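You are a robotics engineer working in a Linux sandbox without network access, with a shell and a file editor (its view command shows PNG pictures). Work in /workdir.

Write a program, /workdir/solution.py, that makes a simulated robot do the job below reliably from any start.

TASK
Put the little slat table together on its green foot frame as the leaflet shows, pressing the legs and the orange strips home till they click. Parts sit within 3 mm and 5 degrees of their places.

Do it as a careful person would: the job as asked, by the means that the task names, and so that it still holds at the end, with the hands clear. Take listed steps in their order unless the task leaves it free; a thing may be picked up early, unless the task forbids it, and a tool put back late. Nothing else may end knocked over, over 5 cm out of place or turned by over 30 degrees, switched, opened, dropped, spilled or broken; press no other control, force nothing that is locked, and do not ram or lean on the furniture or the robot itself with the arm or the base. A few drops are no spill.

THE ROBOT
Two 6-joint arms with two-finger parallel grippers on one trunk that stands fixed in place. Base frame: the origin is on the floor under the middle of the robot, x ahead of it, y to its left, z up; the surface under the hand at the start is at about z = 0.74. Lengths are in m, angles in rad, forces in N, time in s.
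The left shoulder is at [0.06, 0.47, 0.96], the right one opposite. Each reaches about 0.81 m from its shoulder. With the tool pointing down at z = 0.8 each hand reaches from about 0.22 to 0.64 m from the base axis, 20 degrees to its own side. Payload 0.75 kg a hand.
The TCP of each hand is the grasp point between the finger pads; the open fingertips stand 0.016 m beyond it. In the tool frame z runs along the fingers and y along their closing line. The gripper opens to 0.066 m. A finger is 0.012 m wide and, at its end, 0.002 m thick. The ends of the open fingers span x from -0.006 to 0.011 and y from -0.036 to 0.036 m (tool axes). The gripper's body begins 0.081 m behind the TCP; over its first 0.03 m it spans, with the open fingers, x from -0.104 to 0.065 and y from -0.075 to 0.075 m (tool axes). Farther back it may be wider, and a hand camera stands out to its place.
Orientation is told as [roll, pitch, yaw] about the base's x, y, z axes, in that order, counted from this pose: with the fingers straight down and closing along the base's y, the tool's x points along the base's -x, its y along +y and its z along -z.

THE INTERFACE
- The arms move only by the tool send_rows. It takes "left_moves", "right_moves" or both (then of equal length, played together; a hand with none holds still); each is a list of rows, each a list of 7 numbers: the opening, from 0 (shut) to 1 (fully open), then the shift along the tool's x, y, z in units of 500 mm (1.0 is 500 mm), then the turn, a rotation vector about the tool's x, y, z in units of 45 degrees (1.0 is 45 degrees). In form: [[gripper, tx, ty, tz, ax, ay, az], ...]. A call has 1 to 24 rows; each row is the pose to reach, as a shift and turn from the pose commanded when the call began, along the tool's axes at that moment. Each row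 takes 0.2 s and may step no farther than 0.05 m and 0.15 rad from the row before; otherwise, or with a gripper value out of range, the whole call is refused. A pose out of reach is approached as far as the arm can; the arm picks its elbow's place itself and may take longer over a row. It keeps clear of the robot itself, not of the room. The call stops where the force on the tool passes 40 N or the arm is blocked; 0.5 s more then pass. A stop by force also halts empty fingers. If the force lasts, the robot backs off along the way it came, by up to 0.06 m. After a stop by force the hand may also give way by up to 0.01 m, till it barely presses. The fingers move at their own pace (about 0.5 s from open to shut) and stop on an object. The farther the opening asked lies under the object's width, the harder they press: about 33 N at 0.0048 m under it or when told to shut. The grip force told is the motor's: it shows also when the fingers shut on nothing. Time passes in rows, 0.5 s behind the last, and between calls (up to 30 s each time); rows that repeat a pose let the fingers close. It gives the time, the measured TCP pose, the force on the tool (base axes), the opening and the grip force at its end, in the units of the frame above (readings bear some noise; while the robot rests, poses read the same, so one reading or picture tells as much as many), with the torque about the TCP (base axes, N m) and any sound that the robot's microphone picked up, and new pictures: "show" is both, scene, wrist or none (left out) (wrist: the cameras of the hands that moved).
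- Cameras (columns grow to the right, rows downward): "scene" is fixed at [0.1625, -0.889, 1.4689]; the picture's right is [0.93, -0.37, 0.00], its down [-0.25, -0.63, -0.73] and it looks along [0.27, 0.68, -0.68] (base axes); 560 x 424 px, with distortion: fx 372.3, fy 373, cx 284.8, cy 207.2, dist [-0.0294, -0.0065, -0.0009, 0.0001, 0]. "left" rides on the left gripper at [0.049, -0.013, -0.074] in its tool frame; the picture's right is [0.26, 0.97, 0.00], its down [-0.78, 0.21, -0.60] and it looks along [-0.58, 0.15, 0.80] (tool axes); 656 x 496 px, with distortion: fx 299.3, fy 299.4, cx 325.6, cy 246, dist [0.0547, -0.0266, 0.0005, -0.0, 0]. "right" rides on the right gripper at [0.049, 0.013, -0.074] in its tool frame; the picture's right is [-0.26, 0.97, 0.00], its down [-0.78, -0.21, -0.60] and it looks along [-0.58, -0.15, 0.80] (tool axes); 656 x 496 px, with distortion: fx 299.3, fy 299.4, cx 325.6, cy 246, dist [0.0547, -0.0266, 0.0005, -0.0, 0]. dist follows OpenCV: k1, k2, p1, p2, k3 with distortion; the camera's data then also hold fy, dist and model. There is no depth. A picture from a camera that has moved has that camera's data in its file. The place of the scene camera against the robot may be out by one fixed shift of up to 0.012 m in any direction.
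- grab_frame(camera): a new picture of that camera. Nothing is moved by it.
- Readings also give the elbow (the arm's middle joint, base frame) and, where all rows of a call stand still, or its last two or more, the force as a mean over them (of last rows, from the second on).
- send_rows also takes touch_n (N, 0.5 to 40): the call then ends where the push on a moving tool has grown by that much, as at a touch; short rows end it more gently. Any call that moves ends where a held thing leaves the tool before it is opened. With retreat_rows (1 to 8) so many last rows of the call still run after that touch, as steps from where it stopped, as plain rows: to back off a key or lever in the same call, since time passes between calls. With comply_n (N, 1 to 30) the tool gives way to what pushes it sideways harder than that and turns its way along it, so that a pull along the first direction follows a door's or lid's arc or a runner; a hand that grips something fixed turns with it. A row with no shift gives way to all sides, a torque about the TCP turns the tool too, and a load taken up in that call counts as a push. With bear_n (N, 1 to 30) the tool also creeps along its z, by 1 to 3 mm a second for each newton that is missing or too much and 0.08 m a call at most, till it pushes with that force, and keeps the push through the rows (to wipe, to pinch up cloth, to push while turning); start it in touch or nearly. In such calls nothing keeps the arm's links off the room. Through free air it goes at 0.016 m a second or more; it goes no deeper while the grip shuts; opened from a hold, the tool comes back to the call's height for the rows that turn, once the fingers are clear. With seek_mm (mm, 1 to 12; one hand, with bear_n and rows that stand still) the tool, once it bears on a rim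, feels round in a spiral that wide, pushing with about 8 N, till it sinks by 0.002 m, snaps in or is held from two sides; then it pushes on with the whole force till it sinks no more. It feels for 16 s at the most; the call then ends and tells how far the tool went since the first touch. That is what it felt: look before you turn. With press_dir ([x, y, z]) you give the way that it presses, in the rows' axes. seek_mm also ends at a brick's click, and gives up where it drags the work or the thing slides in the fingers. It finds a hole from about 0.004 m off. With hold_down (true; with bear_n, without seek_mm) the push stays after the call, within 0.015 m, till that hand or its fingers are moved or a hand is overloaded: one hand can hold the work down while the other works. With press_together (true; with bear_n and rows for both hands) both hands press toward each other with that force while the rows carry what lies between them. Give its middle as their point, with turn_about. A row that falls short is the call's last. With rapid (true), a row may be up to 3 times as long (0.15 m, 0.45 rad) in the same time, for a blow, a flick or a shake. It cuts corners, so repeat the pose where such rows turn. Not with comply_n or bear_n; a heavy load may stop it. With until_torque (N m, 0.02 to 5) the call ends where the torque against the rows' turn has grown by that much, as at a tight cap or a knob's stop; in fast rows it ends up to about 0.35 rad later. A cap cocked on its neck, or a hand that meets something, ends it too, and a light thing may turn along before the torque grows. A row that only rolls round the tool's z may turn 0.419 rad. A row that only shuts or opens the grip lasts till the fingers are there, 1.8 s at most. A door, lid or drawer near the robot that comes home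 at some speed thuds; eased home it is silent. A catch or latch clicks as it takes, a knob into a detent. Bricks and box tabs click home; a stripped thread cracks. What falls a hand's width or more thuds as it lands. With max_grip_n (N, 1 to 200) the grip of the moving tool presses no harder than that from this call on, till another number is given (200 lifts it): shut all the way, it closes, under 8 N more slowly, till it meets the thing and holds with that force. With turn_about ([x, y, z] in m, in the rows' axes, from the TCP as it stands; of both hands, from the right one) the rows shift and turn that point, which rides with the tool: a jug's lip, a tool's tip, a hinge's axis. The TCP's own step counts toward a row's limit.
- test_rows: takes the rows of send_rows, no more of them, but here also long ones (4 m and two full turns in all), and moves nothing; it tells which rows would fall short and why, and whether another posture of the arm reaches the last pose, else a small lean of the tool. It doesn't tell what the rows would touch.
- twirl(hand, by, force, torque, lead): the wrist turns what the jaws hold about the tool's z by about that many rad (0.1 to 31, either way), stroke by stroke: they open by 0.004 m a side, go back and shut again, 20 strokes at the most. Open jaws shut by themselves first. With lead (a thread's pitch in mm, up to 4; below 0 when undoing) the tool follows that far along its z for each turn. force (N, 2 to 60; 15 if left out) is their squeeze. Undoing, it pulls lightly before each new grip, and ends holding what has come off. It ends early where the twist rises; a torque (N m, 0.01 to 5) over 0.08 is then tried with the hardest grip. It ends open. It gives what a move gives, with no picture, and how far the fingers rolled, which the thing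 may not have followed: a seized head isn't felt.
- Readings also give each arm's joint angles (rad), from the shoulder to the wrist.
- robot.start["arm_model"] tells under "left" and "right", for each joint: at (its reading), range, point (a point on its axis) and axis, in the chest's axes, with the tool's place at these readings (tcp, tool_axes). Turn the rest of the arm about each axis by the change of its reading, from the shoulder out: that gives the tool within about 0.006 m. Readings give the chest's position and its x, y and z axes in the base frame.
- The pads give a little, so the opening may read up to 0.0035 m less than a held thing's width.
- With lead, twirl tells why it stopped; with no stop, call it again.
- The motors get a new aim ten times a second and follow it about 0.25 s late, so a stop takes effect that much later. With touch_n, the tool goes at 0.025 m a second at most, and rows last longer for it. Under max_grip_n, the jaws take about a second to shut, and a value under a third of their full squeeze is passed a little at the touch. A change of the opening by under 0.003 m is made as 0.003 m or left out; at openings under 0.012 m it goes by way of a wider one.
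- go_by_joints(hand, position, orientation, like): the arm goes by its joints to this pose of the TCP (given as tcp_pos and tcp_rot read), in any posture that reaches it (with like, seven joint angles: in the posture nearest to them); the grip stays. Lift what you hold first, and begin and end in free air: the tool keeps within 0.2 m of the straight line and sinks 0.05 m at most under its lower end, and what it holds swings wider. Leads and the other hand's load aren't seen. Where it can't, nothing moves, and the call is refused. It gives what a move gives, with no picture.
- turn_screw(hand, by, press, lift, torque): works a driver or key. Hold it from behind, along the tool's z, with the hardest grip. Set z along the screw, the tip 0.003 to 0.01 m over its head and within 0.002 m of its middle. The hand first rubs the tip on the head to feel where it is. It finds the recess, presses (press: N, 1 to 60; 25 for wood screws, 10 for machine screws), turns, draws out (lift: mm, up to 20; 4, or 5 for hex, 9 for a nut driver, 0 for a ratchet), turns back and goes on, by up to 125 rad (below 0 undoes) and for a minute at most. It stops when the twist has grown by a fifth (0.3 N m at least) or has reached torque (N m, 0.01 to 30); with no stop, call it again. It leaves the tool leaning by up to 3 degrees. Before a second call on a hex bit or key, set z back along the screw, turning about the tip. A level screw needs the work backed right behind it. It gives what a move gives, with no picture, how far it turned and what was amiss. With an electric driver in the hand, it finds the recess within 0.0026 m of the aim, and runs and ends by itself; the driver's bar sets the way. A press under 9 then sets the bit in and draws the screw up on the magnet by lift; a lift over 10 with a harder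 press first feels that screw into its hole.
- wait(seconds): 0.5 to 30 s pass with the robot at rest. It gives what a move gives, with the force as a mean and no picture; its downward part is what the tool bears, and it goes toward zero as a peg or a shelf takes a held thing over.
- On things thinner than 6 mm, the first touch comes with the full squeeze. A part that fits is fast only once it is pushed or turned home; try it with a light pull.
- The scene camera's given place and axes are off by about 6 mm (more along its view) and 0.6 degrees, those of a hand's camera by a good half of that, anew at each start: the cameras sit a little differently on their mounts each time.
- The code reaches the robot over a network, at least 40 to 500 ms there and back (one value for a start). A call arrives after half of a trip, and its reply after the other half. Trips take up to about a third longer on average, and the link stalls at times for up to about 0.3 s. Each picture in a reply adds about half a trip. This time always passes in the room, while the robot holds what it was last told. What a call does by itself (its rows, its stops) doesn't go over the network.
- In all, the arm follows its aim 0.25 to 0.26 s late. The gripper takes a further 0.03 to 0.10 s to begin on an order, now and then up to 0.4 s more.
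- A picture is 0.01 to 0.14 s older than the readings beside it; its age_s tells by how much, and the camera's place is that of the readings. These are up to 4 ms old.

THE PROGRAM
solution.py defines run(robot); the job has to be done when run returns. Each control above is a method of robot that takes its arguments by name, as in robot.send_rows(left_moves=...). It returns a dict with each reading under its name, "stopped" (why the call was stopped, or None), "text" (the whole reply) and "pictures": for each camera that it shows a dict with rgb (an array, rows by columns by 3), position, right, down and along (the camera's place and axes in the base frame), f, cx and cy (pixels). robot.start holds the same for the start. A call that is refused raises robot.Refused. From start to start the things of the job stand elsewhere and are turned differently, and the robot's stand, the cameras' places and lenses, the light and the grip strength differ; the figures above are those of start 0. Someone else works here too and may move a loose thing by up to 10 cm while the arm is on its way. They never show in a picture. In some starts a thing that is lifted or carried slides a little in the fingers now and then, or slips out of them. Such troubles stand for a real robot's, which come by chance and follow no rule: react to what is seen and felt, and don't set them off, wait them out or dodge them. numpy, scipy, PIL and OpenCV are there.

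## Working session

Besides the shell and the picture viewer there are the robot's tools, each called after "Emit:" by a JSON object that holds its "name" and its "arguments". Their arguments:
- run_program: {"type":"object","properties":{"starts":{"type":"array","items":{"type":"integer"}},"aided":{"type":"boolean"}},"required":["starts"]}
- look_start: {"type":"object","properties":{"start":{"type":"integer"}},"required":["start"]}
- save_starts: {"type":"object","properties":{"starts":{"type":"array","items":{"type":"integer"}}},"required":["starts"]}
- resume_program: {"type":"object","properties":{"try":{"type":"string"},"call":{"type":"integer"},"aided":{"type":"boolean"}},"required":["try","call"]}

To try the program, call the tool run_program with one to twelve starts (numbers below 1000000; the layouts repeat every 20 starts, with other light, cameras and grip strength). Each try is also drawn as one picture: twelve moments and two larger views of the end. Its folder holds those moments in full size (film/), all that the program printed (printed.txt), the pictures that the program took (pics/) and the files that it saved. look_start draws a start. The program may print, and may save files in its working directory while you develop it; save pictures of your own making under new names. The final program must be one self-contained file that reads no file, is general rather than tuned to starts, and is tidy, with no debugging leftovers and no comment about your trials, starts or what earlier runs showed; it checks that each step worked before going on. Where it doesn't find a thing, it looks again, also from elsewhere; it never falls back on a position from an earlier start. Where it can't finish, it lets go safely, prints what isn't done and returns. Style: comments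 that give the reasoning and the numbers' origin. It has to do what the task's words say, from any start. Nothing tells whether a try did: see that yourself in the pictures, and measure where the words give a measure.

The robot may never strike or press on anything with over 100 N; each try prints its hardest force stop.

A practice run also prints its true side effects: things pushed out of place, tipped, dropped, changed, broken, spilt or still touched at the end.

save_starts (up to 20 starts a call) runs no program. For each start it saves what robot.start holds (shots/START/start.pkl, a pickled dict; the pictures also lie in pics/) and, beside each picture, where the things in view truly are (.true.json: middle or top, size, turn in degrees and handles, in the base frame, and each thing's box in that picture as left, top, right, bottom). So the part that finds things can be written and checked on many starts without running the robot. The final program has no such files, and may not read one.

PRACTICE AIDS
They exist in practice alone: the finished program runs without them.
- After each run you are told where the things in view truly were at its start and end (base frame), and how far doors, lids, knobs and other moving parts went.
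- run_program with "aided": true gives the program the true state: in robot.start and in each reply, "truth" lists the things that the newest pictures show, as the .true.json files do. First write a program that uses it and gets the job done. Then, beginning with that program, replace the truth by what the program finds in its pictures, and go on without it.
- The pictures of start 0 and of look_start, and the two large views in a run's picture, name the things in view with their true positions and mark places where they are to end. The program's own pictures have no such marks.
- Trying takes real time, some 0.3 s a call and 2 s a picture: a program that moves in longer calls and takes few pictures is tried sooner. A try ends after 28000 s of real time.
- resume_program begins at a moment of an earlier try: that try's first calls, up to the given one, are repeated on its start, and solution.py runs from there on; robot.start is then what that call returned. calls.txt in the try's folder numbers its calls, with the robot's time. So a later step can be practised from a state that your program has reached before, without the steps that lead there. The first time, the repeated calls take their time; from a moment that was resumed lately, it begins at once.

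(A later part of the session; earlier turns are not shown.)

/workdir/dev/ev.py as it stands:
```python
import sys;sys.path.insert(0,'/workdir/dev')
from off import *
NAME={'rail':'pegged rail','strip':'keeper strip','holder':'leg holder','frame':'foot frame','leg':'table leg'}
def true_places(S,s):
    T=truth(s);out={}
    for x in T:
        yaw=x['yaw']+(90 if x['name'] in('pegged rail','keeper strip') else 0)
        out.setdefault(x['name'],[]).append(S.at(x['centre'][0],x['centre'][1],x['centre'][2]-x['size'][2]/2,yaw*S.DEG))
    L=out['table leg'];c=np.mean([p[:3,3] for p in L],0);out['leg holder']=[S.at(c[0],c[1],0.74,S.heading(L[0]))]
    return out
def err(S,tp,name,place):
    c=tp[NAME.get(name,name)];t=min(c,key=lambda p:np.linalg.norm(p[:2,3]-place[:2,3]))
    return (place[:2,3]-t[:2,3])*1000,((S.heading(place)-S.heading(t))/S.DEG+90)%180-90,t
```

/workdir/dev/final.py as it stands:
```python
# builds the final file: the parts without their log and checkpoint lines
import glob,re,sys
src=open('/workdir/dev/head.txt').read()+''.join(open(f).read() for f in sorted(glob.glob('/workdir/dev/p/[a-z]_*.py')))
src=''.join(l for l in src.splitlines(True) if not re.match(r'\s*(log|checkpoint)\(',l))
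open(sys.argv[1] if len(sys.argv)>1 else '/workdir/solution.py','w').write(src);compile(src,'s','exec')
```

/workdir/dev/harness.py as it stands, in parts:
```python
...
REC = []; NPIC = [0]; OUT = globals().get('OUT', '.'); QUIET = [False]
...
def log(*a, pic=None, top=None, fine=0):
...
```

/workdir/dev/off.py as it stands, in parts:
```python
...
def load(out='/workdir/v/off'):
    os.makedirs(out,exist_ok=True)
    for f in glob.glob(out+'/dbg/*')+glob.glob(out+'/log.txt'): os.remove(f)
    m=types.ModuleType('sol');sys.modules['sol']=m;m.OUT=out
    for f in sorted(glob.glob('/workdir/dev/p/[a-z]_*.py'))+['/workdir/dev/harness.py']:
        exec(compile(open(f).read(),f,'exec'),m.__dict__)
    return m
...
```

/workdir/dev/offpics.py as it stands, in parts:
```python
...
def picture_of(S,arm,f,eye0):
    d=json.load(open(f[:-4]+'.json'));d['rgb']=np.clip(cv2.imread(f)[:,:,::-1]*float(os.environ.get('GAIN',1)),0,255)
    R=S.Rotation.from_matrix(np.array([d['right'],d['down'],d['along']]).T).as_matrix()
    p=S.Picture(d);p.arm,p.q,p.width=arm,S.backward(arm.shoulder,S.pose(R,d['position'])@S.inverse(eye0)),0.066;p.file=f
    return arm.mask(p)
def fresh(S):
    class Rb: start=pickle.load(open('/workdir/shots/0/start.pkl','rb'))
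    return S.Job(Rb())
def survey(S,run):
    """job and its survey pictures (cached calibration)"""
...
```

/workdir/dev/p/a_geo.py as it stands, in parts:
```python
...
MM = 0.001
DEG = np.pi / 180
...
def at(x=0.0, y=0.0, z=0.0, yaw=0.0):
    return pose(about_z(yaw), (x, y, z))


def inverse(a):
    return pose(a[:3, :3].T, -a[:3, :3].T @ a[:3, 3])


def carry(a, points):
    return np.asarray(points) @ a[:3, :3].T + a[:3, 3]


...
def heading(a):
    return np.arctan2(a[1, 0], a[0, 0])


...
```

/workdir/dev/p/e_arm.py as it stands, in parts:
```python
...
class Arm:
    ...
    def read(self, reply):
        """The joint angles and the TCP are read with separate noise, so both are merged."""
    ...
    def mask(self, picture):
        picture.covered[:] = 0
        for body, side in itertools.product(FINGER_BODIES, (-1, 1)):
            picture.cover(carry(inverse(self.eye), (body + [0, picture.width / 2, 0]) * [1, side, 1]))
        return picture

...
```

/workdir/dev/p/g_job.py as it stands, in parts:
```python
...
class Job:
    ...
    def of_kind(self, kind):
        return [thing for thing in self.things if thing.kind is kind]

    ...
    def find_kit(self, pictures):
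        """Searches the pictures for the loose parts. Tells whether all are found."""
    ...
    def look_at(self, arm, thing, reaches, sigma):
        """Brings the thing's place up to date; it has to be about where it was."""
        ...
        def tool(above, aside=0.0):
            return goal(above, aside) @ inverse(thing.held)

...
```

```bash
cd /workdir; python dev/final.py; awk 'length>120' solution.py; wc -l solution.py; cp solution.py dev/final_v3.py; grep -n -E "log\(|checkpoint|traceback" solution.py; cp -r dev/p dev/p_old6
```

```text
1788 solution.py
279:    return np.log(c.mean(-1) + 10)
288:    return ramp((c[..., 1] - c[..., 2]) / (c[..., 1] + 8) + 0.25 * np.log((c[..., 0] + 1) / 150), 0.16, 0.22)
297:    "orange": lambda c: ramp(saturation(c), 0.15, 0.45) * ramp(redness(c), 0.05, 0.28) + 1.5 * np.log(c[..., 0] + 10),
```

Emit:
{"name": "run_program", "arguments": {"starts": [603,605,606,608,609,610,611,614,615,618,619,620]}}

```text
start 603: the program ran to its end; ended at 807 s after 547 calls; force stops 0; side effects: none; picture: runs/033_start603/film.png
truly, at the start (base frame, m): foot frame middle [0.454, 0.027, 0.757], turned 174.0 degrees; pegged rail middle [0.285, -0.188, 0.754], turned -81.0 degrees; pegged rail middle [0.333, -0.308, 0.754], turned -91.0 degrees; dark slat middle [0.396, 0.396, 0.756], turned -19.0 degrees; pale slat middle [0.412, 0.443, 0.756], turned -19.0 degrees; pale slat middle [0.38, 0.349, 0.756], turned -19.0 degrees; pale slat middle [0.364, 0.301, 0.756], turned -19.0 degrees; pale slat middle [0.332, 0.206, 0.756], turned -19.0 degrees; dark slat middle [0.348, 0.254, 0.756], turned -19.0 degrees; table leg middle [0.512, -0.155, 0.797], turned -97.0 degrees; table leg middle [0.505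, -0.205, 0.797], turned -97.0 degrees; table leg middle [0.499, -0.254, 0.797], turned -97.0 degrees; table leg middle [0.493, -0.304, 0.797], turned -97.0 degrees; keeper strip middle [0.301, -0.265, 0.746], turned -91.0 degrees; keeper strip middle [0.318, -0.391, 0.746], turned -115.0 degrees; slat rest middle [0.372, 0.325, 0.746], turned -109.0 degrees
truly, at the end (base frame, m): foot frame middle [0.363, -0.005, 0.757], turned 151.0 degrees; pegged rail middle [0.279, 0.04, 0.856], turned -29.0 degrees; pegged rail middle [0.446, -0.052, 0.856], turned -29.0 degrees; dark slat middle [0.32, -0.08, 0.861], turned -29.0 degrees; pale slat middle [0.337, -0.051, 0.861], turned -29.0 degrees; pale slat middle [0.353, -0.021, 0.861], turned -29.0 degrees; pale slat middle [0.37, 0.009, 0.861], turned -29.0 degrees; pale slat middle [0.387, 0.038, 0.861], turned -29.0 degrees; dark slat middle [0.404, 0.068, 0.861], turned -29.0 degrees; table leg middle [0.312, 0.1, 0.803], turned -71.0 degrees; table leg middle [0.479, 0.008, 0.803], turned -102.0 degrees; keeper strip middle [0.279, 0.04, 0.871], turned 151.0 degrees; keeper strip middle [0.446, -0.052, 0.871], turned -29.0 degrees; slat rest middle [0.372, 0.325, 0.746], turned -109.0 degrees; leg holder middle [0.501, -0.232, 0.753], turned -97.0 degrees
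Fitting a pale slat: the left arm stopped: stopped in row 1 (left hand): the held thing left the tool; the commanded pose is now the measured one.
Fitting a pale slat: the left arm stopped: stopped in row 4 (left hand): the held thing left the tool; the commanded pose is now the measured one.
Fitting a pale slat: the left arm stopped: stopped in row 1 (left hand): the held thing left the tool; the commanded pose is now the measured one.

start 605: the program ran to its end; ended at 768 s after 505 calls; force stops 0; side effects: none; picture: runs/033_start605/film.png
truly, at the start (base frame, m): foot frame middle [0.325, -0.043, 0.757], turned 1.0 degrees; pegged rail middle [0.278, -0.187, 0.754], turned -99.0 degrees; pegged rail middle [0.31, -0.354, 0.754], turned -88.0 degrees; dark slat middle [0.406, 0.377, 0.756], turned 1.0 degrees; pale slat middle [0.406, 0.427, 0.756], turned 1.0 degrees; pale slat middle [0.407, 0.327, 0.756], turned 1.0 degrees; pale slat middle [0.408, 0.277, 0.756], turned 1.0 degrees; pale slat middle [0.409, 0.177, 0.756], turned 1.0 degrees; dark slat middle [0.408, 0.227, 0.756], turned 1.0 degrees; table leg middle [0.496, -0.215, 0.797], turned -88.0 degrees; table leg middle [0.497, -0.265, 0.797], turned -88.0 degrees; table leg middle [0.499, -0.315, 0.797], turned -88.0 degrees; table leg middle [0.5, -0.365, 0.797], turned -88.0 degrees; keeper strip middle [0.305, -0.275, 0.746], turned -96.0 degrees; keeper strip middle [0.367, -0.495, 0.746], turned -75.0 degrees; leg holder middle [0.498, -0.29, 0.753], turned -88.0 degrees
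truly, at the end (base frame, m): foot frame middle [0.342, -0.005, 0.757], turned -30.0 degrees; pegged rail middle [0.259, 0.042, 0.856], turned -30.0 degrees; pegged rail middle [0.424, -0.053, 0.856], turned -30.0 degrees; dark slat middle [0.299, -0.079, 0.861], turned -30.0 degrees; pale slat middle [0.316, -0.05, 0.861], turned -30.0 degrees; pale slat middle [0.35, 0.009, 0.861], turned -30.0 degrees; pale slat middle [0.334, -0.021, 0.861], turned -30.0 degrees; pale slat middle [0.366, 0.04, 0.861], turned 150.0 degrees; dark slat middle [0.384, 0.07, 0.861], turned -30.0 degrees; table leg middle [0.458, 0.007, 0.803], turned -33.0 degrees; table leg middle [0.226, -0.017, 0.803], turned -24.0 degrees; table leg middle [0.293, 0.101, 0.803], turned -59.0 degrees; keeper strip middle [0.259, 0.042, 0.871], turned 150.0 degrees; keeper strip middle [0.424, -0.053, 0.871], turned -30.0 degrees; slat rest middle [0.407, 0.302, 0.746], turned -89.0 degrees; leg holder middle [0.497, -0.291, 0.753], turned -87.0 degrees

start 606: the program ran to its end; ended at 596 s after 487 calls; force stops 0; side effects: none; picture: runs/033_start606/film.png
truly, at the start (base frame, m): foot frame middle [0.417, -0.085, 0.757], turned -1.0 degrees; pegged rail middle [0.278, -0.288, 0.754], turned -102.0 degrees; pegged rail middle [0.289, -0.481, 0.754], turned -88.0 degrees; dark slat middle [0.417, 0.329, 0.756], turned -7.0 degrees; pale slat middle [0.423, 0.378, 0.756], turned -7.0 degrees; pale slat middle [0.411, 0.279, 0.756], turned -7.0 degrees; pale slat middle [0.405, 0.229, 0.756], turned -7.0 degrees; pale slat middle [0.393, 0.13, 0.756], turned -7.0 degrees; dark slat middle [0.399, 0.18, 0.756], turned -7.0 degrees; table leg middle [0.505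, -0.248, 0.797], turned -76.0 degrees; table leg middle [0.517, -0.296, 0.797], turned -76.0 degrees; table leg middle [0.529, -0.345, 0.797], turned -76.0 degrees; table leg middle [0.542, -0.393, 0.797], turned -76.0 degrees; keeper strip middle [0.338, -0.377, 0.746], turned -71.0 degrees; keeper strip middle [0.411, -0.552, 0.746], turned -90.0 degrees; slat rest middle [0.408, 0.254, 0.746], turned -97.0 degrees
truly, at the end (base frame, m): foot frame middle [0.344, -0.078, 0.757], turned 110.0 degrees; pegged rail middle [0.312, 0.01, 0.856], turned 110.0 degrees; pegged rail middle [0.376, -0.169, 0.856], turned -70.0 degrees; dark slat middle [0.264, -0.109, 0.861], turned -71.0 degrees; pale slat middle [0.393, -0.062, 0.861], turned -70.0 degrees; pale slat middle [0.329, -0.085, 0.861], turned -70.0 degrees; pale slat middle [0.361, -0.074, 0.861], turned -70.0 degrees; pale slat middle [0.297, -0.097, 0.861], turned -70.0 degrees; dark slat middle [0.424, -0.051, 0.861], turned -70.0 degrees; table leg middle [0.312, -0.191, 0.803], turned -55.0 degrees; table leg middle [0.248, -0.012, 0.803], turned -40.0 degrees; table leg middle [0.44, -0.145, 0.803], turned -55.0 degrees; keeper strip middle [0.376, -0.169, 0.871], turned -70.0 degrees; keeper strip middle [0.312, 0.01, 0.871], turned -70.0 degrees; slat rest middle [0.408, 0.254, 0.746], turned -97.0 degrees; leg holder middle [0.522, -0.321, 0.753], turned -76.0 degrees

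start 608: the program ran to its end; ended at 872 s after 525 calls; force stops 0; side effects: none; picture: runs/033_start608/film.png
truly, at the start (base frame, m): foot frame middle [0.518, 0.019, 0.757], turned -105.0 degrees; pegged rail middle [0.329, -0.157, 0.754], turned -80.0 degrees; pegged rail middle [0.369, -0.278, 0.754], turned -95.0 degrees; dark slat middle [0.401, 0.4, 0.756], turned 11.0 degrees; pale slat middle [0.392, 0.45, 0.756], turned 11.0 degrees; pale slat middle [0.411, 0.351, 0.756], turned 11.0 degrees; pale slat middle [0.42, 0.302, 0.756], turned 11.0 degrees; pale slat middle [0.439, 0.204, 0.756], turned 11.0 degrees; dark slat middle [0.43, 0.253, 0.756], turned 11.0 degrees; table leg middle [0.563, -0.187, 0.797], turned -97.0 degrees; table leg middle [0.557, -0.237, 0.797], turned -97.0 degrees; table leg middle [0.55, -0.286, 0.797], turned -97.0 degrees; table leg middle [0.544, -0.336, 0.797], turned -97.0 degrees; keeper strip middle [0.39, -0.443, 0.746], turned 82.0 degrees; keeper strip middle [0.377, -0.366, 0.746], turned -92.0 degrees; leg holder middle [0.554, -0.262, 0.753], turned -97.0 degrees
truly, at the end (base frame, m): foot frame middle [0.36, 0.015, 0.757], turned 161.0 degrees; pegged rail middle [0.449, -0.016, 0.856], turned -19.0 degrees; pegged rail middle [0.269, 0.045, 0.856], turned -19.0 degrees; dark slat middle [0.331, -0.066, 0.861], turned -19.0 degrees; pale slat middle [0.343, -0.033, 0.861], turned -19.0 degrees; pale slat middle [0.354, -0.002, 0.861], turned -19.0 degrees; pale slat middle [0.366, 0.031, 0.861], turned -19.0 degrees; pale slat middle [0.376, 0.064, 0.861], turned 161.0 degrees; dark slat middle [0.388, 0.095, 0.861], turned -19.0 degrees; table leg middle [0.472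, 0.049, 0.803], turned -48.0 degrees; table leg middle [0.292, 0.11, 0.803], turned -64.0 degrees; keeper strip middle [0.449, -0.016, 0.871], turned 161.0 degrees; keeper strip middle [0.269, 0.045, 0.871], turned -19.0 degrees; slat rest middle [0.416, 0.327, 0.746], turned -79.0 degrees; leg holder middle [0.552, -0.262, 0.753], turned -98.0 degrees
Fitting a rail: the rail is not where it was.

start 609: the program ran to its end; ended at 745 s after 545 calls; force stops 0; side effects: none; picture: runs/033_start609/film.png
truly, at the start (base frame, m): foot frame middle [0.376, 0.03, 0.757], turned -114.0 degrees; pegged rail middle [0.291, -0.159, 0.754], turned -85.0 degrees; pegged rail middle [0.293, -0.26, 0.754], turned -90.0 degrees; dark slat middle [0.324, 0.408, 0.756], turned -1.0 degrees; pale slat middle [0.325, 0.458, 0.756], turned -1.0 degrees; pale slat middle [0.323, 0.358, 0.756], turned -1.0 degrees; pale slat middle [0.322, 0.308, 0.756], turned -1.0 degrees; pale slat middle [0.321, 0.208, 0.756], turned -1.0 degrees; dark slat middle [0.322, 0.258, 0.756], turned -1.0 degrees; table leg middle [0.476, -0.16, 0.797], turned -91.0 degrees; table leg middle [0.475, -0.21, 0.797], turned -91.0 degrees; table leg middle [0.474, -0.26, 0.797], turned -91.0 degrees; table leg middle [0.474, -0.31, 0.797], turned -91.0 degrees; keeper strip middle [0.291, -0.217, 0.746], turned -94.0 degrees; keeper strip middle [0.377, -0.42, 0.746], turned -107.0 degrees; slat rest middle [0.323, 0.333, 0.746], turned -91.0 degrees
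truly, at the end (base frame, m): foot frame middle [0.375, 0.012, 0.757], turned -29.0 degrees; pegged rail middle [0.459, -0.034, 0.856], turned 151.0 degrees; pegged rail middle [0.293, 0.058, 0.856], turned 151.0 degrees; dark slat middle [0.417, 0.086, 0.861], turned -28.0 degrees; pale slat middle [0.384, 0.027, 0.861], turned -29.0 degrees; pale slat middle [0.368, -0.003, 0.861], turned -28.0 degrees; pale slat middle [0.351, -0.033, 0.861], turned -29.0 degrees; pale slat middle [0.4, 0.056, 0.861], turned -29.0 degrees; dark slat middle [0.335, -0.063, 0.861], turned -28.0 degrees; table leg middle [0.491, 0.026, 0.803], turned -33.0 degrees; table leg middle [0.325, 0.118, 0.803], turned -16.0 degrees; keeper strip middle [0.293, 0.058, 0.871], turned 151.0 degrees; keeper strip middle [0.459, -0.034, 0.871], turned -29.0 degrees; slat rest middle [0.323, 0.333, 0.746], turned -91.0 degrees; leg holder middle [0.473, -0.235, 0.753], turned -91.0 degrees

start 610: the program ran to its end; ended at 677 s after 533 calls; force stops 0; side effects: none; picture: runs/033_start610/film.png
truly, at the start (base frame, m): foot frame middle [0.481, 0.018, 0.757], turned -100.0 degrees; pegged rail middle [0.398, -0.156, 0.754], turned -89.0 degrees; pegged rail middle [0.416, -0.504, 0.754], turned 102.0 degrees; dark slat middle [0.52, 0.398, 0.756], turned -15.0 degrees; pale slat middle [0.533, 0.446, 0.756], turned -15.0 degrees; pale slat middle [0.507, 0.349, 0.756], turned -15.0 degrees; pale slat middle [0.494, 0.301, 0.756], turned -15.0 degrees; pale slat middle [0.467, 0.205, 0.756], turned -15.0 degrees; dark slat middle [0.48, 0.253, 0.756], turned -15.0 degrees; table leg middle [0.568, -0.211, 0.797], turned -76.0 degrees; table leg middle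 [0.58, -0.26, 0.797], turned -76.0 degrees; table leg middle [0.592, -0.308, 0.797], turned -76.0 degrees; table leg middle [0.604, -0.357, 0.797], turned -76.0 degrees; keeper strip middle [0.415, -0.27, 0.746], turned -63.0 degrees; keeper strip middle [0.407, -0.4, 0.746], turned -64.0 degrees; slat rest middle [0.5, 0.325, 0.746], turned -105.0 degrees
truly, at the end (base frame, m): foot frame middle [0.45, 0.01, 0.757], turned -29.0 degrees; pegged rail middle [0.533, -0.036, 0.856], turned -29.0 degrees; pegged rail middle [0.367, 0.056, 0.856], turned 151.0 degrees; dark slat middle [0.408, -0.065, 0.861], turned -29.0 degrees; pale slat middle [0.425, -0.035, 0.861], turned -29.0 degrees; pale slat middle [0.459, 0.024, 0.861], turned -29.0 degrees; pale slat middle [0.442, -0.004, 0.861], turned -29.0 degrees; pale slat middle [0.476, 0.054, 0.861], turned -29.0 degrees; dark slat middle [0.491, 0.085, 0.861], turned -29.0 degrees; table leg middle [0.566, 0.023, 0.803], turned -13.0 degrees; table leg middle [0.401, 0.116, 0.803], turned 4.0 degrees; table leg middle [0.5, -0.096, 0.803], turned -71.0 degrees; keeper strip middle [0.533, -0.036, 0.871], turned -29.0 degrees; keeper strip middle [0.367, 0.056, 0.872], turned -29.0 degrees; slat rest middle [0.5, 0.325, 0.746], turned -105.0 degrees; leg holder middle [0.586, -0.284, 0.753], turned -75.0 degrees
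Fitting a dark slat: the left arm stopped: stopped in row 4 (left hand): the held thing left the tool; the commanded pose is now the measured one.

start 611: the program ran to its end; ended at 819 s after 593 calls; force stops 1, the hardest at 40 N; side effects: none; picture: runs/033_start611/film.png
truly, at the start (base frame, m): foot frame middle [0.501, 0.023, 0.757], turned 97.0 degrees; pegged rail middle [0.414, -0.173, 0.754], turned 89.0 degrees; pegged rail middle [0.424, -0.29, 0.754], turned -108.0 degrees; dark slat middle [0.569, 0.429, 0.756], turned -3.0 degrees; pale slat middle [0.571, 0.479, 0.756], turned -3.0 degrees; pale slat middle [0.566, 0.379, 0.756], turned -3.0 degrees; pale slat middle [0.563, 0.329, 0.756], turned -3.0 degrees; pale slat middle [0.558, 0.229, 0.756], turned -3.0 degrees; dark slat middle [0.56, 0.279, 0.756], turned -3.0 degrees; table leg middle [0.611, -0.184, 0.797], turned -86.0 degrees; table leg middle [0.614, -0.234, 0.797], turned -86.0 degrees; table leg middle [0.617, -0.283, 0.797], turned -86.0 degrees; table leg middle [0.621, -0.333, 0.797], turned -86.0 degrees; keeper strip middle [0.451, -0.123, 0.746], turned -89.0 degrees; keeper strip middle [0.446, -0.393, 0.746], turned 83.0 degrees; leg holder middle [0.616, -0.259, 0.753], turned -86.0 degrees
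truly, at the end (base frame, m): foot frame middle [0.475, -0.006, 0.757], turned 150.0 degrees; pegged rail middle [0.558, -0.055, 0.856], turned 150.0 degrees; pegged rail middle [0.394, 0.041, 0.856], turned -30.0 degrees; dark slat middle [0.519, 0.067, 0.861], turned -30.0 degrees; pale slat middle [0.45, -0.051, 0.861], turned -30.0 degrees; pale slat middle [0.484, 0.007, 0.861], turned -30.0 degrees; pale slat middle [0.467, -0.021, 0.861], turned -30.0 degrees; pale slat middle [0.501, 0.037, 0.861], turned -30.0 degrees; dark slat middle [0.432, -0.081, 0.861], turned -30.0 degrees; table leg middle [0.524, -0.113, 0.803], turned -91.0 degrees; table leg middle [0.427, 0.1, 0.803], turned -76.0 degrees; table leg middle [0.592, 0.005, 0.803], turned -100.0 degrees; keeper strip middle [0.558, -0.055, 0.871], turned -30.0 degrees; keeper strip middle [0.394, 0.041, 0.871], turned 150.0 degrees; slat rest middle [0.564, 0.354, 0.746], turned -93.0 degrees
Moving the foot frame: the foot frame is not where it was.
Fitting a leg: it is not right down on its seat.

start 614: the program ran to its end; ended at 730 s after 535 calls; force stops 0; side effects: none; picture: runs/033_start614/film.png
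truly, at the start (base frame, m): foot frame middle [0.472, 0.079, 0.757], turned -11.0 degrees; pegged rail middle [0.304, -0.129, 0.754], turned -70.0 degrees; pegged rail middle [0.575, -0.349, 0.754], turned -83.0 degrees; dark slat middle [0.391, 0.465, 0.756], turned 3.0 degrees; pale slat middle [0.388, 0.514, 0.756], turned 3.0 degrees; pale slat middle [0.393, 0.415, 0.756], turned 3.0 degrees; pale slat middle [0.396, 0.365, 0.756], turned 3.0 degrees; pale slat middle [0.401, 0.265, 0.756], turned 3.0 degrees; dark slat middle [0.398, 0.315, 0.756], turned 3.0 degrees; table leg middle [0.508, -0.104, 0.797], turned -106.0 degrees; table leg middle [0.494, -0.152, 0.797], turned -106.0 degrees; table leg middle [0.481, -0.201, 0.797], turned -106.0 degrees; table leg middle [0.467, -0.249, 0.797], turned -106.0 degrees; keeper strip middle [0.278, 0.113, 0.746], turned 18.0 degrees; keeper strip middle [0.334, -0.349, 0.746], turned 66.0 degrees; slat rest middle [0.395, 0.39, 0.746], turned -87.0 degrees
truly, at the end (base frame, m): foot frame middle [0.333, 0.04, 0.757], turned -11.0 degrees; pegged rail middle [0.239, 0.057, 0.856], turned -11.0 degrees; pegged rail middle [0.426, 0.021, 0.856], turned -10.0 degrees; dark slat middle [0.348, 0.123, 0.861], turned -11.0 degrees; pale slat middle [0.323, -0.011, 0.861], turned -11.0 degrees; pale slat middle [0.342, 0.089, 0.861], turned -11.0 degrees; pale slat middle [0.335, 0.056, 0.861], turned -11.0 degrees; pale slat middle [0.329, 0.023, 0.861], turned -11.0 degrees; dark slat middle [0.317, -0.045, 0.861], turned -11.0 degrees; table leg middle [0.439, 0.089, 0.803], turned -55.0 degrees; table leg middle [0.227, -0.01, 0.803], turned -26.0 degrees; table leg middle [0.413, -0.045, 0.803], turned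 -100.0 degrees; table leg middle [0.252, 0.124, 0.803], turned -69.0 degrees; keeper strip middle [0.426, 0.021, 0.871], turned -10.0 degrees; keeper strip middle [0.239, 0.057, 0.871], turned 169.0 degrees; slat rest middle [0.395, 0.39, 0.746], turned -87.0 degrees
Fitting a rail: the rail is not where it was.

start 615: the program ran to its end; ended at 907 s after 489 calls; force stops 0; side effects: none; picture: runs/033_start615/film.png
truly, at the start (base frame, m): foot frame middle [0.456, -0.009, 0.757], turned -177.0 degrees; pegged rail middle [0.245, -0.082, 0.754], turned 37.0 degrees; pegged rail middle [0.557, -0.321, 0.754], turned -3.0 degrees; dark slat middle [0.341, 0.371, 0.756], turned 13.0 degrees; pale slat middle [0.33, 0.42, 0.756], turned 13.0 degrees; pale slat middle [0.352, 0.322, 0.756], turned 13.0 degrees; pale slat middle [0.363, 0.273, 0.756], turned 13.0 degrees; pale slat middle [0.385, 0.176, 0.756], turned 13.0 degrees; dark slat middle [0.374, 0.225, 0.756], turned 13.0 degrees; table leg middle [0.488, -0.181, 0.797], turned -88.0 degrees; table leg middle [0.489, -0.231, 0.797], turned -88.0 degrees; table leg middle [0.49, -0.281, 0.797], turned -88.0 degrees; table leg middle [0.492, -0.331, 0.797], turned -88.0 degrees; keeper strip middle [0.323, -0.221, 0.746], turned -83.0 degrees; keeper strip middle [0.281, -0.384, 0.746], turned -113.0 degrees; slat rest middle [0.357, 0.298, 0.746], turned -77.0 degrees
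truly, at the end (base frame, m): foot frame middle [0.433, 0.003, 0.757], turned 131.0 degrees; pegged rail middle [0.371, 0.076, 0.856], turned -50.0 degrees; pegged rail middle [0.495, -0.068, 0.856], turned -50.0 degrees; dark slat middle [0.499, 0.059, 0.861], turned -49.0 degrees; pale slat middle [0.42, -0.007, 0.861], turned -50.0 degrees; pale slat middle [0.471, 0.036, 0.861], turned -50.0 degrees; pale slat middle [0.394, -0.029, 0.861], turned -50.0 degrees; pale slat middle [0.446, 0.014, 0.861], turned -50.0 degrees; dark slat middle [0.368, -0.051, 0.861], turned -50.0 degrees; table leg middle [0.443, -0.113, 0.803], turned -81.0 degrees; keeper strip middle [0.332, 0.042, 0.873], turned -49.0 degrees; keeper strip middle [0.281, -0.384, 0.746], turned -113.0 degrees; slat rest middle [0.357, 0.298, 0.746], turned -77.0 degrees; leg holder middle [0.487, -0.256, 0.753], turned -89.0 degrees
Fitting a strip: it is not right down on its seat.
Fitting a strip: the strip is not where it was.
Setting a strip right: the strip has rolled out of reach.
Giving up: the strip cannot be brought within reach. Not fitted: 2 x strip.

start 618: the program ran to its end; ended at 651 s after 510 calls; force stops 0; side effects: none; picture: runs/033_start618/film.png
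truly, at the start (base frame, m): foot frame middle [0.382, -0.126, 0.757], turned -99.0 degrees; pegged rail middle [0.279, -0.36, 0.754], turned -88.0 degrees; pegged rail middle [0.304, -0.433, 0.754], turned -90.0 degrees; dark slat middle [0.409, 0.275, 0.756], turned -13.0 degrees; pale slat middle [0.42, 0.324, 0.756], turned -13.0 degrees; pale slat middle [0.397, 0.227, 0.756], turned -13.0 degrees; pale slat middle [0.386, 0.178, 0.756], turned -13.0 degrees; pale slat middle [0.363, 0.081, 0.756], turned -13.0 degrees; dark slat middle [0.374, 0.129, 0.756], turned -13.0 degrees; table leg middle [0.478, -0.306, 0.797], turned -85.0 degrees; table leg middle [0.482, -0.356, 0.797], turned -85.0 degrees; table leg middle [0.486, -0.406, 0.797], turned -85.0 degrees; table leg middle [0.49, -0.456, 0.797], turned -85.0 degrees; keeper strip middle [0.314, -0.56, 0.746], turned 80.0 degrees; keeper strip middle [0.261, -0.495, 0.746], turned -97.0 degrees; slat rest middle [0.392, 0.202, 0.746], turned -103.0 degrees
truly, at the end (base frame, m): foot frame middle [0.338, -0.116, 0.757], turned -70.0 degrees; pegged rail middle [0.371, -0.205, 0.856], turned -70.0 degrees; pegged rail middle [0.306, -0.027, 0.856], turned -70.0 degrees; dark slat middle [0.258, -0.145, 0.861], turned -70.0 degrees; pale slat middle [0.323, -0.122, 0.861], turned -70.0 degrees; pale slat middle [0.354, -0.11, 0.861], turned -70.0 degrees; pale slat middle [0.387, -0.098, 0.861], turned -70.0 degrees; pale slat middle [0.291, -0.132, 0.861], turned -70.0 degrees; dark slat middle [0.419, -0.088, 0.861], turned -70.0 degrees; table leg middle [0.306, -0.228, 0.803], turned -55.0 degrees; table leg middle [0.243, -0.049, 0.803], turned -41.0 degrees; table leg middle [0.434,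 -0.182, 0.803], turned -101.0 degrees; keeper strip middle [0.371, -0.205, 0.871], turned 110.0 degrees; keeper strip middle [0.306, -0.027, 0.871], turned -70.0 degrees; leg holder middle [0.482, -0.381, 0.753], turned -85.0 degrees; slat rest middle [0.392, 0.202, 0.746], turned -103.0 degrees

start 619: the program ran to its end; ended at 750 s after 516 calls; force stops 0; side effects: none; picture: runs/033_start619/film.png
truly, at the start (base frame, m): foot frame middle [0.414, 0.071, 0.757], turned -80.0 degrees; pegged rail middle [0.322, -0.111, 0.754], turned -83.0 degrees; pegged rail middle [0.337, -0.249, 0.754], turned -83.0 degrees; dark slat middle [0.329, 0.462, 0.756], turned 4.0 degrees; pale slat middle [0.326, 0.512, 0.756], turned 4.0 degrees; pale slat middle [0.332, 0.413, 0.756], turned 4.0 degrees; pale slat middle [0.335, 0.363, 0.756], turned 4.0 degrees; pale slat middle [0.341, 0.263, 0.756], turned 4.0 degrees; dark slat middle [0.338, 0.313, 0.756], turned 4.0 degrees; table leg middle [0.515, -0.133, 0.797], turned -86.0 degrees; table leg middle [0.519, -0.182, 0.797], turned -86.0 degrees; table leg middle [0.523, -0.232, 0.797], turned -86.0 degrees; table leg middle [0.527, -0.282, 0.797], turned -86.0 degrees; keeper strip middle [0.275, -0.188, 0.746], turned -91.0 degrees; keeper strip middle [0.341, -0.379, 0.746], turned -121.0 degrees; slat rest middle [0.334, 0.388, 0.746], turned -86.0 degrees
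truly, at the end (base frame, m): foot frame middle [0.344, 0.063, 0.757], turned -20.0 degrees; pegged rail middle [0.255, 0.096, 0.856], turned -21.0 degrees; pegged rail middle [0.433, 0.029, 0.856], turned -21.0 degrees; dark slat middle [0.374, 0.142, 0.861], turned -20.0 degrees; pale slat middle [0.351, 0.078, 0.861], turned -21.0 degrees; pale slat middle [0.338, 0.047, 0.861], turned -20.0 degrees; pale slat middle [0.326, 0.015, 0.861], turned -21.0 degrees; pale slat middle [0.363, 0.11, 0.861], turned 159.0 degrees; dark slat middle [0.314, -0.017, 0.861], turned -20.0 degrees; table leg middle [0.457, 0.094, 0.803], turned -22.0 degrees; table leg middle [0.279, 0.16, 0.803], turned -6.0 degrees; keeper strip middle [0.433, 0.029, 0.871], turned 160.0 degrees; keeper strip middle [0.255, 0.096, 0.871], turned -20.0 degrees; slat rest middle [0.334, 0.388, 0.746], turned -86.0 degrees; leg holder middle [0.52, -0.208, 0.753], turned -85.0 degrees

start 620: the program ran to its end; ended at 674 s after 551 calls; force stops 0; side effects: none; picture: runs/033_start620/film.png
truly, at the start (base frame, m): foot frame middle [0.511, -0.075, 0.757], turned 13.0 degrees; pegged rail middle [0.389, -0.305, 0.754], turned -111.0 degrees; pegged rail middle [0.454, -0.521, 0.754], turned -73.0 degrees; dark slat middle [0.516, 0.328, 0.756], turned -2.0 degrees; pale slat middle [0.518, 0.378, 0.756], turned -2.0 degrees; pale slat middle [0.515, 0.278, 0.756], turned -2.0 degrees; pale slat middle [0.513, 0.228, 0.756], turned -2.0 degrees; pale slat middle [0.51, 0.128, 0.756], turned -2.0 degrees; dark slat middle [0.511, 0.178, 0.756], turned -2.0 degrees; table leg middle [0.607, -0.28, 0.797], turned -112.0 degrees; table leg middle [0.588,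 -0.327, 0.797], turned -112.0 degrees; table leg middle [0.57, -0.373, 0.797], turned -112.0 degrees; table leg middle [0.551, -0.419, 0.797], turned -112.0 degrees; keeper strip middle [0.297, -0.061, 0.746], turned 26.0 degrees; keeper strip middle [0.296, -0.527, 0.746], turned -7.0 degrees; slat rest middle [0.514, 0.253, 0.746], turned -92.0 degrees
truly, at the end (base frame, m): foot frame middle [0.374, -0.077, 0.757], turned 120.0 degrees; pegged rail middle [0.421, -0.159, 0.856], turned 120.0 degrees; pegged rail middle [0.327, 0.006, 0.856], turned -61.0 degrees; dark slat middle [0.3, -0.119, 0.861], turned -61.0 degrees; pale slat middle [0.329, -0.101, 0.861], turned -61.0 degrees; pale slat middle [0.359, -0.085, 0.861], turned -61.0 degrees; pale slat middle [0.419, -0.051, 0.861], turned -61.0 degrees; pale slat middle [0.389, -0.068, 0.861], turned -60.0 degrees; dark slat middle [0.448, -0.034, 0.861], turned -61.0 degrees; table leg middle [0.362, -0.193, 0.803], turned -93.0 degrees; table leg middle [0.48, -0.126, 0.803], turned -91.0 degrees; keeper strip middle [0.327, 0.006, 0.871], turned -60.0 degrees; keeper strip middle [0.421, -0.159, 0.871], turned 120.0 degrees; leg holder middle [0.577, -0.35, 0.753], turned -112.0 degrees; slat rest middle [0.514, 0.253, 0.746], turned -92.0 degrees
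```

View /workdir/runs/033_start615/film.png

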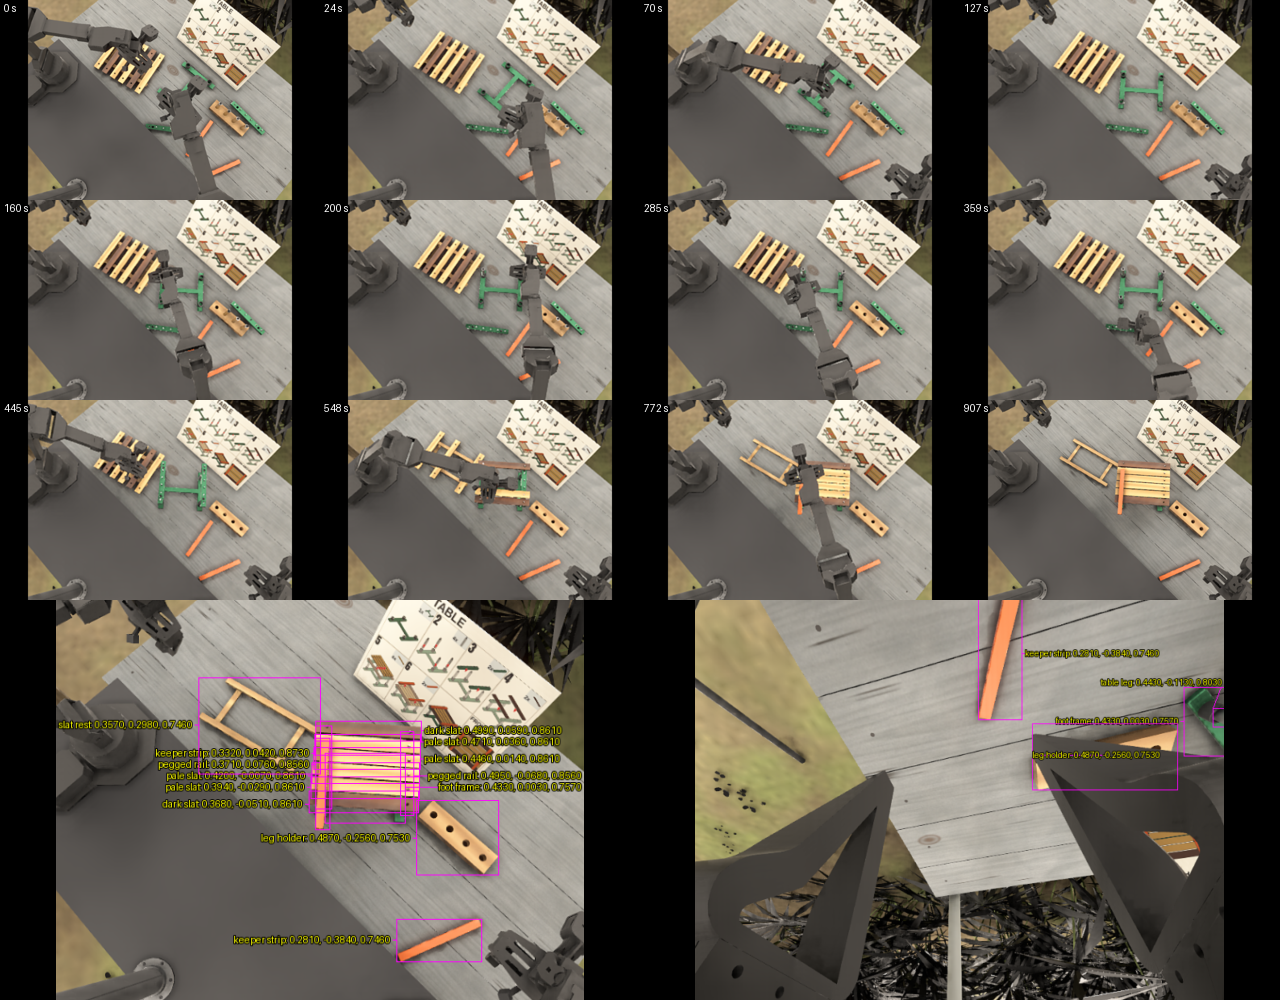

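```bash
cd /workdir; ls runs/033_start615/pics/*.png | tail -32 | xargs -n1 basename | tr '\n' ' '; tail -75 runs/033_start615/calls.txt | awk '{printf "%s %s %s; ", $1,$2,$4}'; cat dev/mont.py
```

```text
416_left.png 420_left.png 422_left.png 424_left.png 427_left.png 434_left.png 440_left.png 445_left.png 449_left.png 452_left.png 454_left.png 458_left.png 464_left.png 466_left.png 473_left.png 477_left.png 481_right.png 483_right.png 485_right.png 490_right.png 493_right.png 507_right.png 511_right.png 513_right.png 517_right.png 519_right.png 522_right.png 524_right.png 527_right.png 529_right.png 532_right.png 536_right.png 415 650.2 grab_frame; 416 651.6 send_rows; 417 652.7 send_rows; 418 654.5 send_rows; 419 656.2 send_rows; 420 660.5 send_rows; 421 660.8 grab_frame; 422 663.1 send_rows; 423 663.5 grab_frame; 424 664.9 send_rows; 425 666.0 send_rows; 426 667.0 send_rows; 427 668.1 send_rows; 428 669.2 send_rows; 429 670.3 send_rows; 430 670.6 grab_frame; 431 672.6 send_rows; 432 674.1 send_rows; 433 675.4 send_rows; 434 675.7 grab_frame; 435 680.7 send_rows; 436 684.8 send_rows; 437 685.1 grab_frame; 438 686.6 send_rows; 439 687.0 grab_frame; 440 688.5 send_rows; 441 688.8 grab_frame; 442 690.2 send_rows; 443 691.4 send_rows; 444 693.1 send_rows; 445 698.2 send_rows; 446 698.6 grab_frame; 447 700.9 send_rows; 448 702.3 send_rows; 449 702.7 grab_frame; 450 704.5 send_rows; 451 705.6 send_rows; 452 706.7 send_rows; 453 707.8 send_rows; 454 709.1 send_rows; 455 710.1 send_rows; 456 711.2 send_rows; 457 712.3 send_rows; 458 713.4 send_rows; 459 714.5 send_rows; 460 715.7 send_rows; 461 717.0 send_rows; 462 717.3 grab_frame; 463 719.3 send_rows; 464 720.6 send_rows; 465 721.9 send_rows; 466 722.2 grab_frame; 467 724.3 send_rows; 468 724.7 grab_frame; 469 726.1 send_rows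; 470 727.4 send_rows; 471 729.5 send_rows; 472 729.9 grab_frame; 473 750.3 send_rows; 474 750.6 grab_frame; 475 771.6 send_rows; 476 772.0 grab_frame; 477 793.3 send_rows; 478 793.6 grab_frame; 479 816.3 send_rows; 480 816.7 grab_frame; 481 839.4 send_rows; 482 839.8 grab_frame; 483 862.8 send_rows; 484 863.1 grab_frame; 485 881.1 send_rows; 486 882.3 send_rows; 487 884.8 send_rows; 488 885.2 grab_frame; 489 907.2 send_rows; import pickle, numpy as np, cv2, json
for cam in ['scene']:
  for g in range(5):
    ims=[]
    for s in range(g*4,g*4+4):
        d=pickle.load(open(f'shots/{s}/start.pkl','rb'))
        im=d['pictures'][cam]['rgb'][:,:,::-1].copy()
        im=cv2.resize(im,(840,636),interpolation=cv2.INTER_CUBIC)
        cv2.putText(im,str(s),(10,30),0,1,(0,255,255),2)
        ims.append(im)
    cv2.imwrite(f'v/m_{cam}_{g}.png',np.vstack([np.hstack(ims[:2]),np.hstack(ims[2:])]))
for s in range(20):
    d=pickle.load(open(f'shots/{s}/start.pkl','rb'))
    t=json.load(open(f'shots/{s}/pics/000_scene.true.json'))['things']
    p=d['pictures']
    print('==',s,'cam',p['scene']['position'],p['scene']['f'],p['scene']['rgb'].shape,p['left']['f'],p['left']['rgb'].shape,'L',d['left_tcp_pos'],'R',d['right_tcp_pos'],d['arm_model']['left']['point'][1],d['chest position'])
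    for x in t: print('   ',x['name'],x['centre'],x['size'],x['yaw'])
```

```bash
cd /workdir; cat > dev/pm.py <<'E'
import sys,cv2,glob,numpy as np
run,cols,sc=sys.argv[1],int(sys.argv[2]),float(sys.argv[3]);ims=[]
for n in sys.argv[4:]:
    f=glob.glob(f'/workdir/runs/{run}/pics/{int(n):03d}_*.png')[0];im=cv2.resize(cv2.imread(f),None,fx=sc,fy=sc,interpolation=cv2.INTER_AREA)
    cv2.putText(im,n,(5,22),0,.7,(0,255,255),2);ims.append(im)
while len(ims)%cols: ims.append(ims[0]*0)
cv2.imwrite('/workdir/v/m.png',np.vstack([np.hstack(ims[i:i+cols]) for i in range(0,len(ims),cols)]))
E
python dev/pm.py 033_start615 3 0.75 481 483 485 490 493 507 511 513 517
```

```text
(no output)
```

View /workdir/v/m.png

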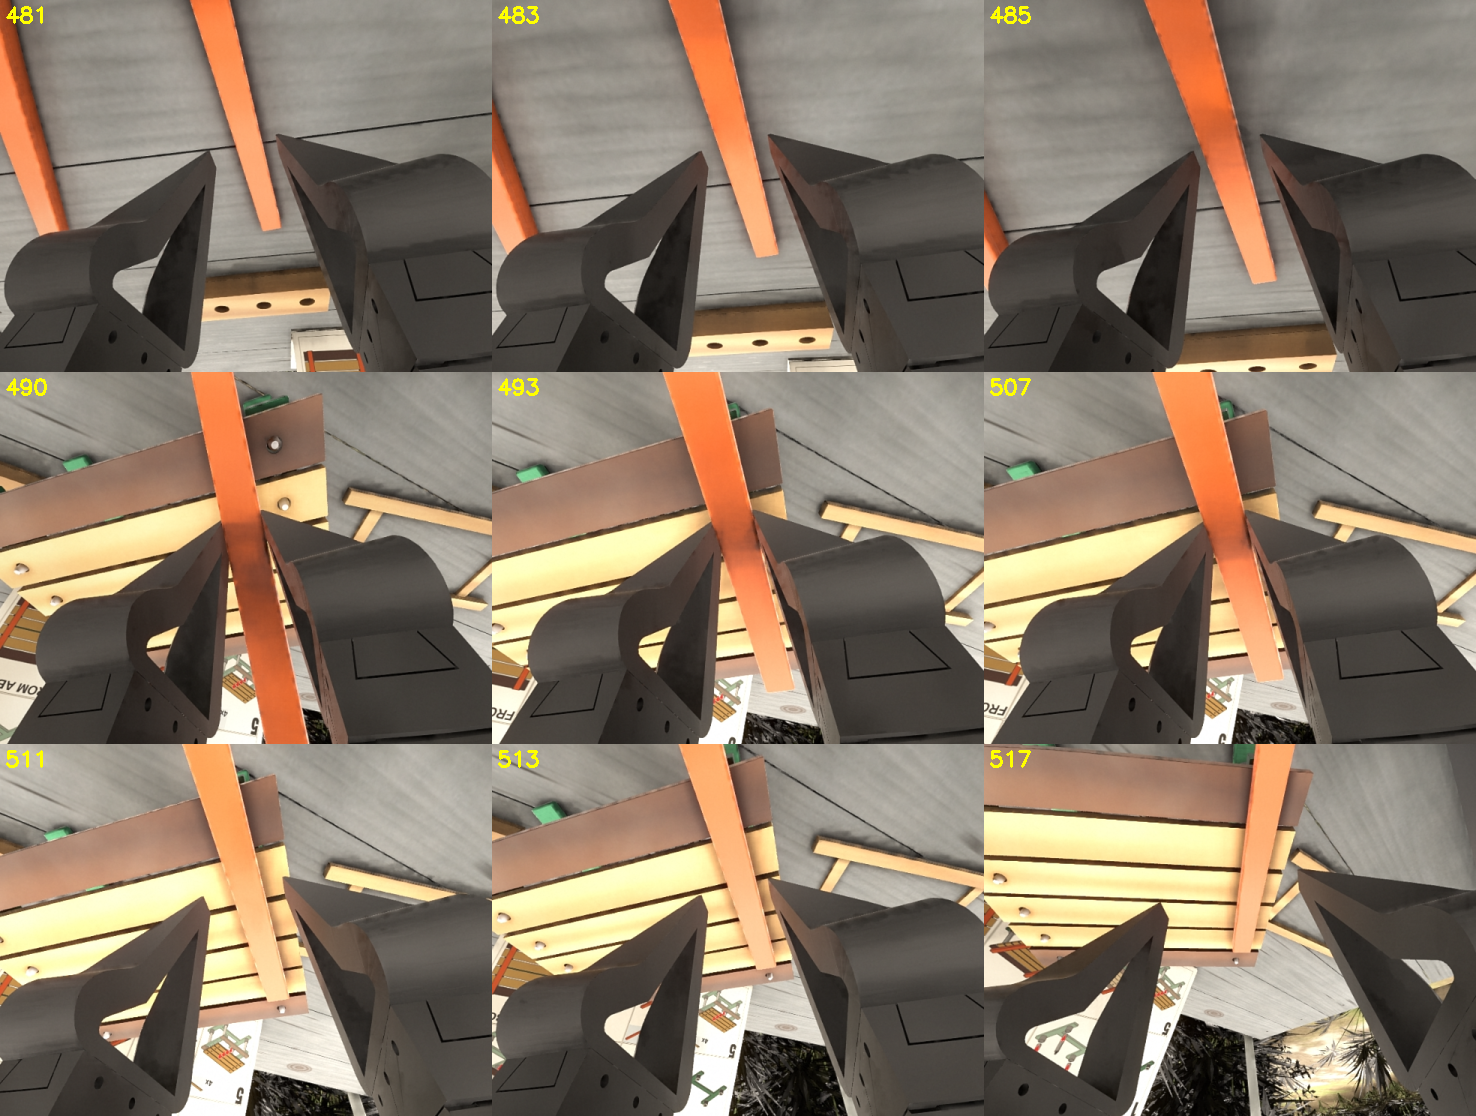

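```bash
cd /workdir/dev; cat > t_615.py <<'E'
import sys,time;sys.path.insert(0,'/workdir/dev')
from offpics import *
S=load('/workdir/v/off0');np.set_printoptions(precision=1,suppress=True);at=S.at;DEG=S.DEG;MM=S.MM
S.REC.append(('grab_frame',0,0))
run='033_start615'
job,pics=survey(S,run);job.find_kit(pics)
for t in job.of_kind(S.STRIPS): print(t.place[:3,3]*1000,S.heading(t.place)/DEG)
arm=job.right;eye0=fresh(S).right.eye
th=min(job.of_kind(S.STRIPS),key=lambda t:abs(t.place[1,3]+.221))
if th.place[0,0]<0: th.place=th.place@at(yaw=np.pi)
for n,r,s in ((481,(8,24),S.LYING),(483,(4,12),1.5*S.JUST_SEEN),(485,(4,12),1.5*S.JUST_SEEN)):
    pic=picture_of(S,arm,f'/workdir/runs/{run}/pics/{n}_right.png',eye0);pic.width=.032;arm.mask(pic);arm.picture=lambda:pic
    print('pad in strip',S.carry(S.inverse(th.place)@arm.tool(pic.q),S.PAD)*1000)
    try: job.look_at(arm,th,r,s)
    except S.Trouble as e: print(e)
print(''.join(l for l in open('/workdir/v/off0/log.txt') if 'strip' in l))
E
python t_615.py
```

```text
[ 287.7 -387.2  740. ] 156.57372663597985
[ 330.2 -224.6  740. ] 6.7519700358841845
pad in strip [-57.    4.   56.8]
pad in strip [-60.    1.8  25.9]
pad in strip [-59.6   1.7   6.3]
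#1 search strip 0.97 [ 283. -387.] 156 3 
#1 search strip 0.85 [ 331. -222.] 8 3 
#1 look strip 170 [65.5 80.9 50.   0. ] [-9.5  3.  -0.3 -1.   4.2  3.1] [002]
#1 look strip 180 [50.6 60.5 40.6  0. ] [-2.9  0.5 -0.5  1.6  5.2  1. ] [003]
#1 look strip 180 [45.2 59.2 31.2  0. ] [-2.4  0.1 -0.6  1.2  3.  -1.2] [004]
```

```bash
cd /workdir; python - <<'E'
import cv2,numpy as np
ims=[cv2.imread(f'v/off0/dbg/{n:03d}.jpg') for n in (2,3,4)]
ims=[cv2.resize(i[:700,150:750],None,fx=.85,fy=.85,interpolation=cv2.INTER_AREA) for i in ims]
cv2.imwrite('v/m.png',np.hstack(ims))
E
ls runs/033_start615/film; python - <<'E'
import json,glob
print(open('/workdir/runs/033_start615/printed.txt').read())
E
```

```text
00_0s.png
01_24s.png
02_70s.png
03_127s.png
04_160s.png
05_200s.png
06_285s.png
07_359s.png
08_445s.png
09_548s.png
10_772s.png
11_907s.png
Fitting a strip: it is not right down on its seat.
Fitting a strip: the strip is not where it was.
Setting a strip right: the strip has rolled out of reach.
Giving up: the strip cannot be brought within reach. Not fitted: 2 x strip.
```

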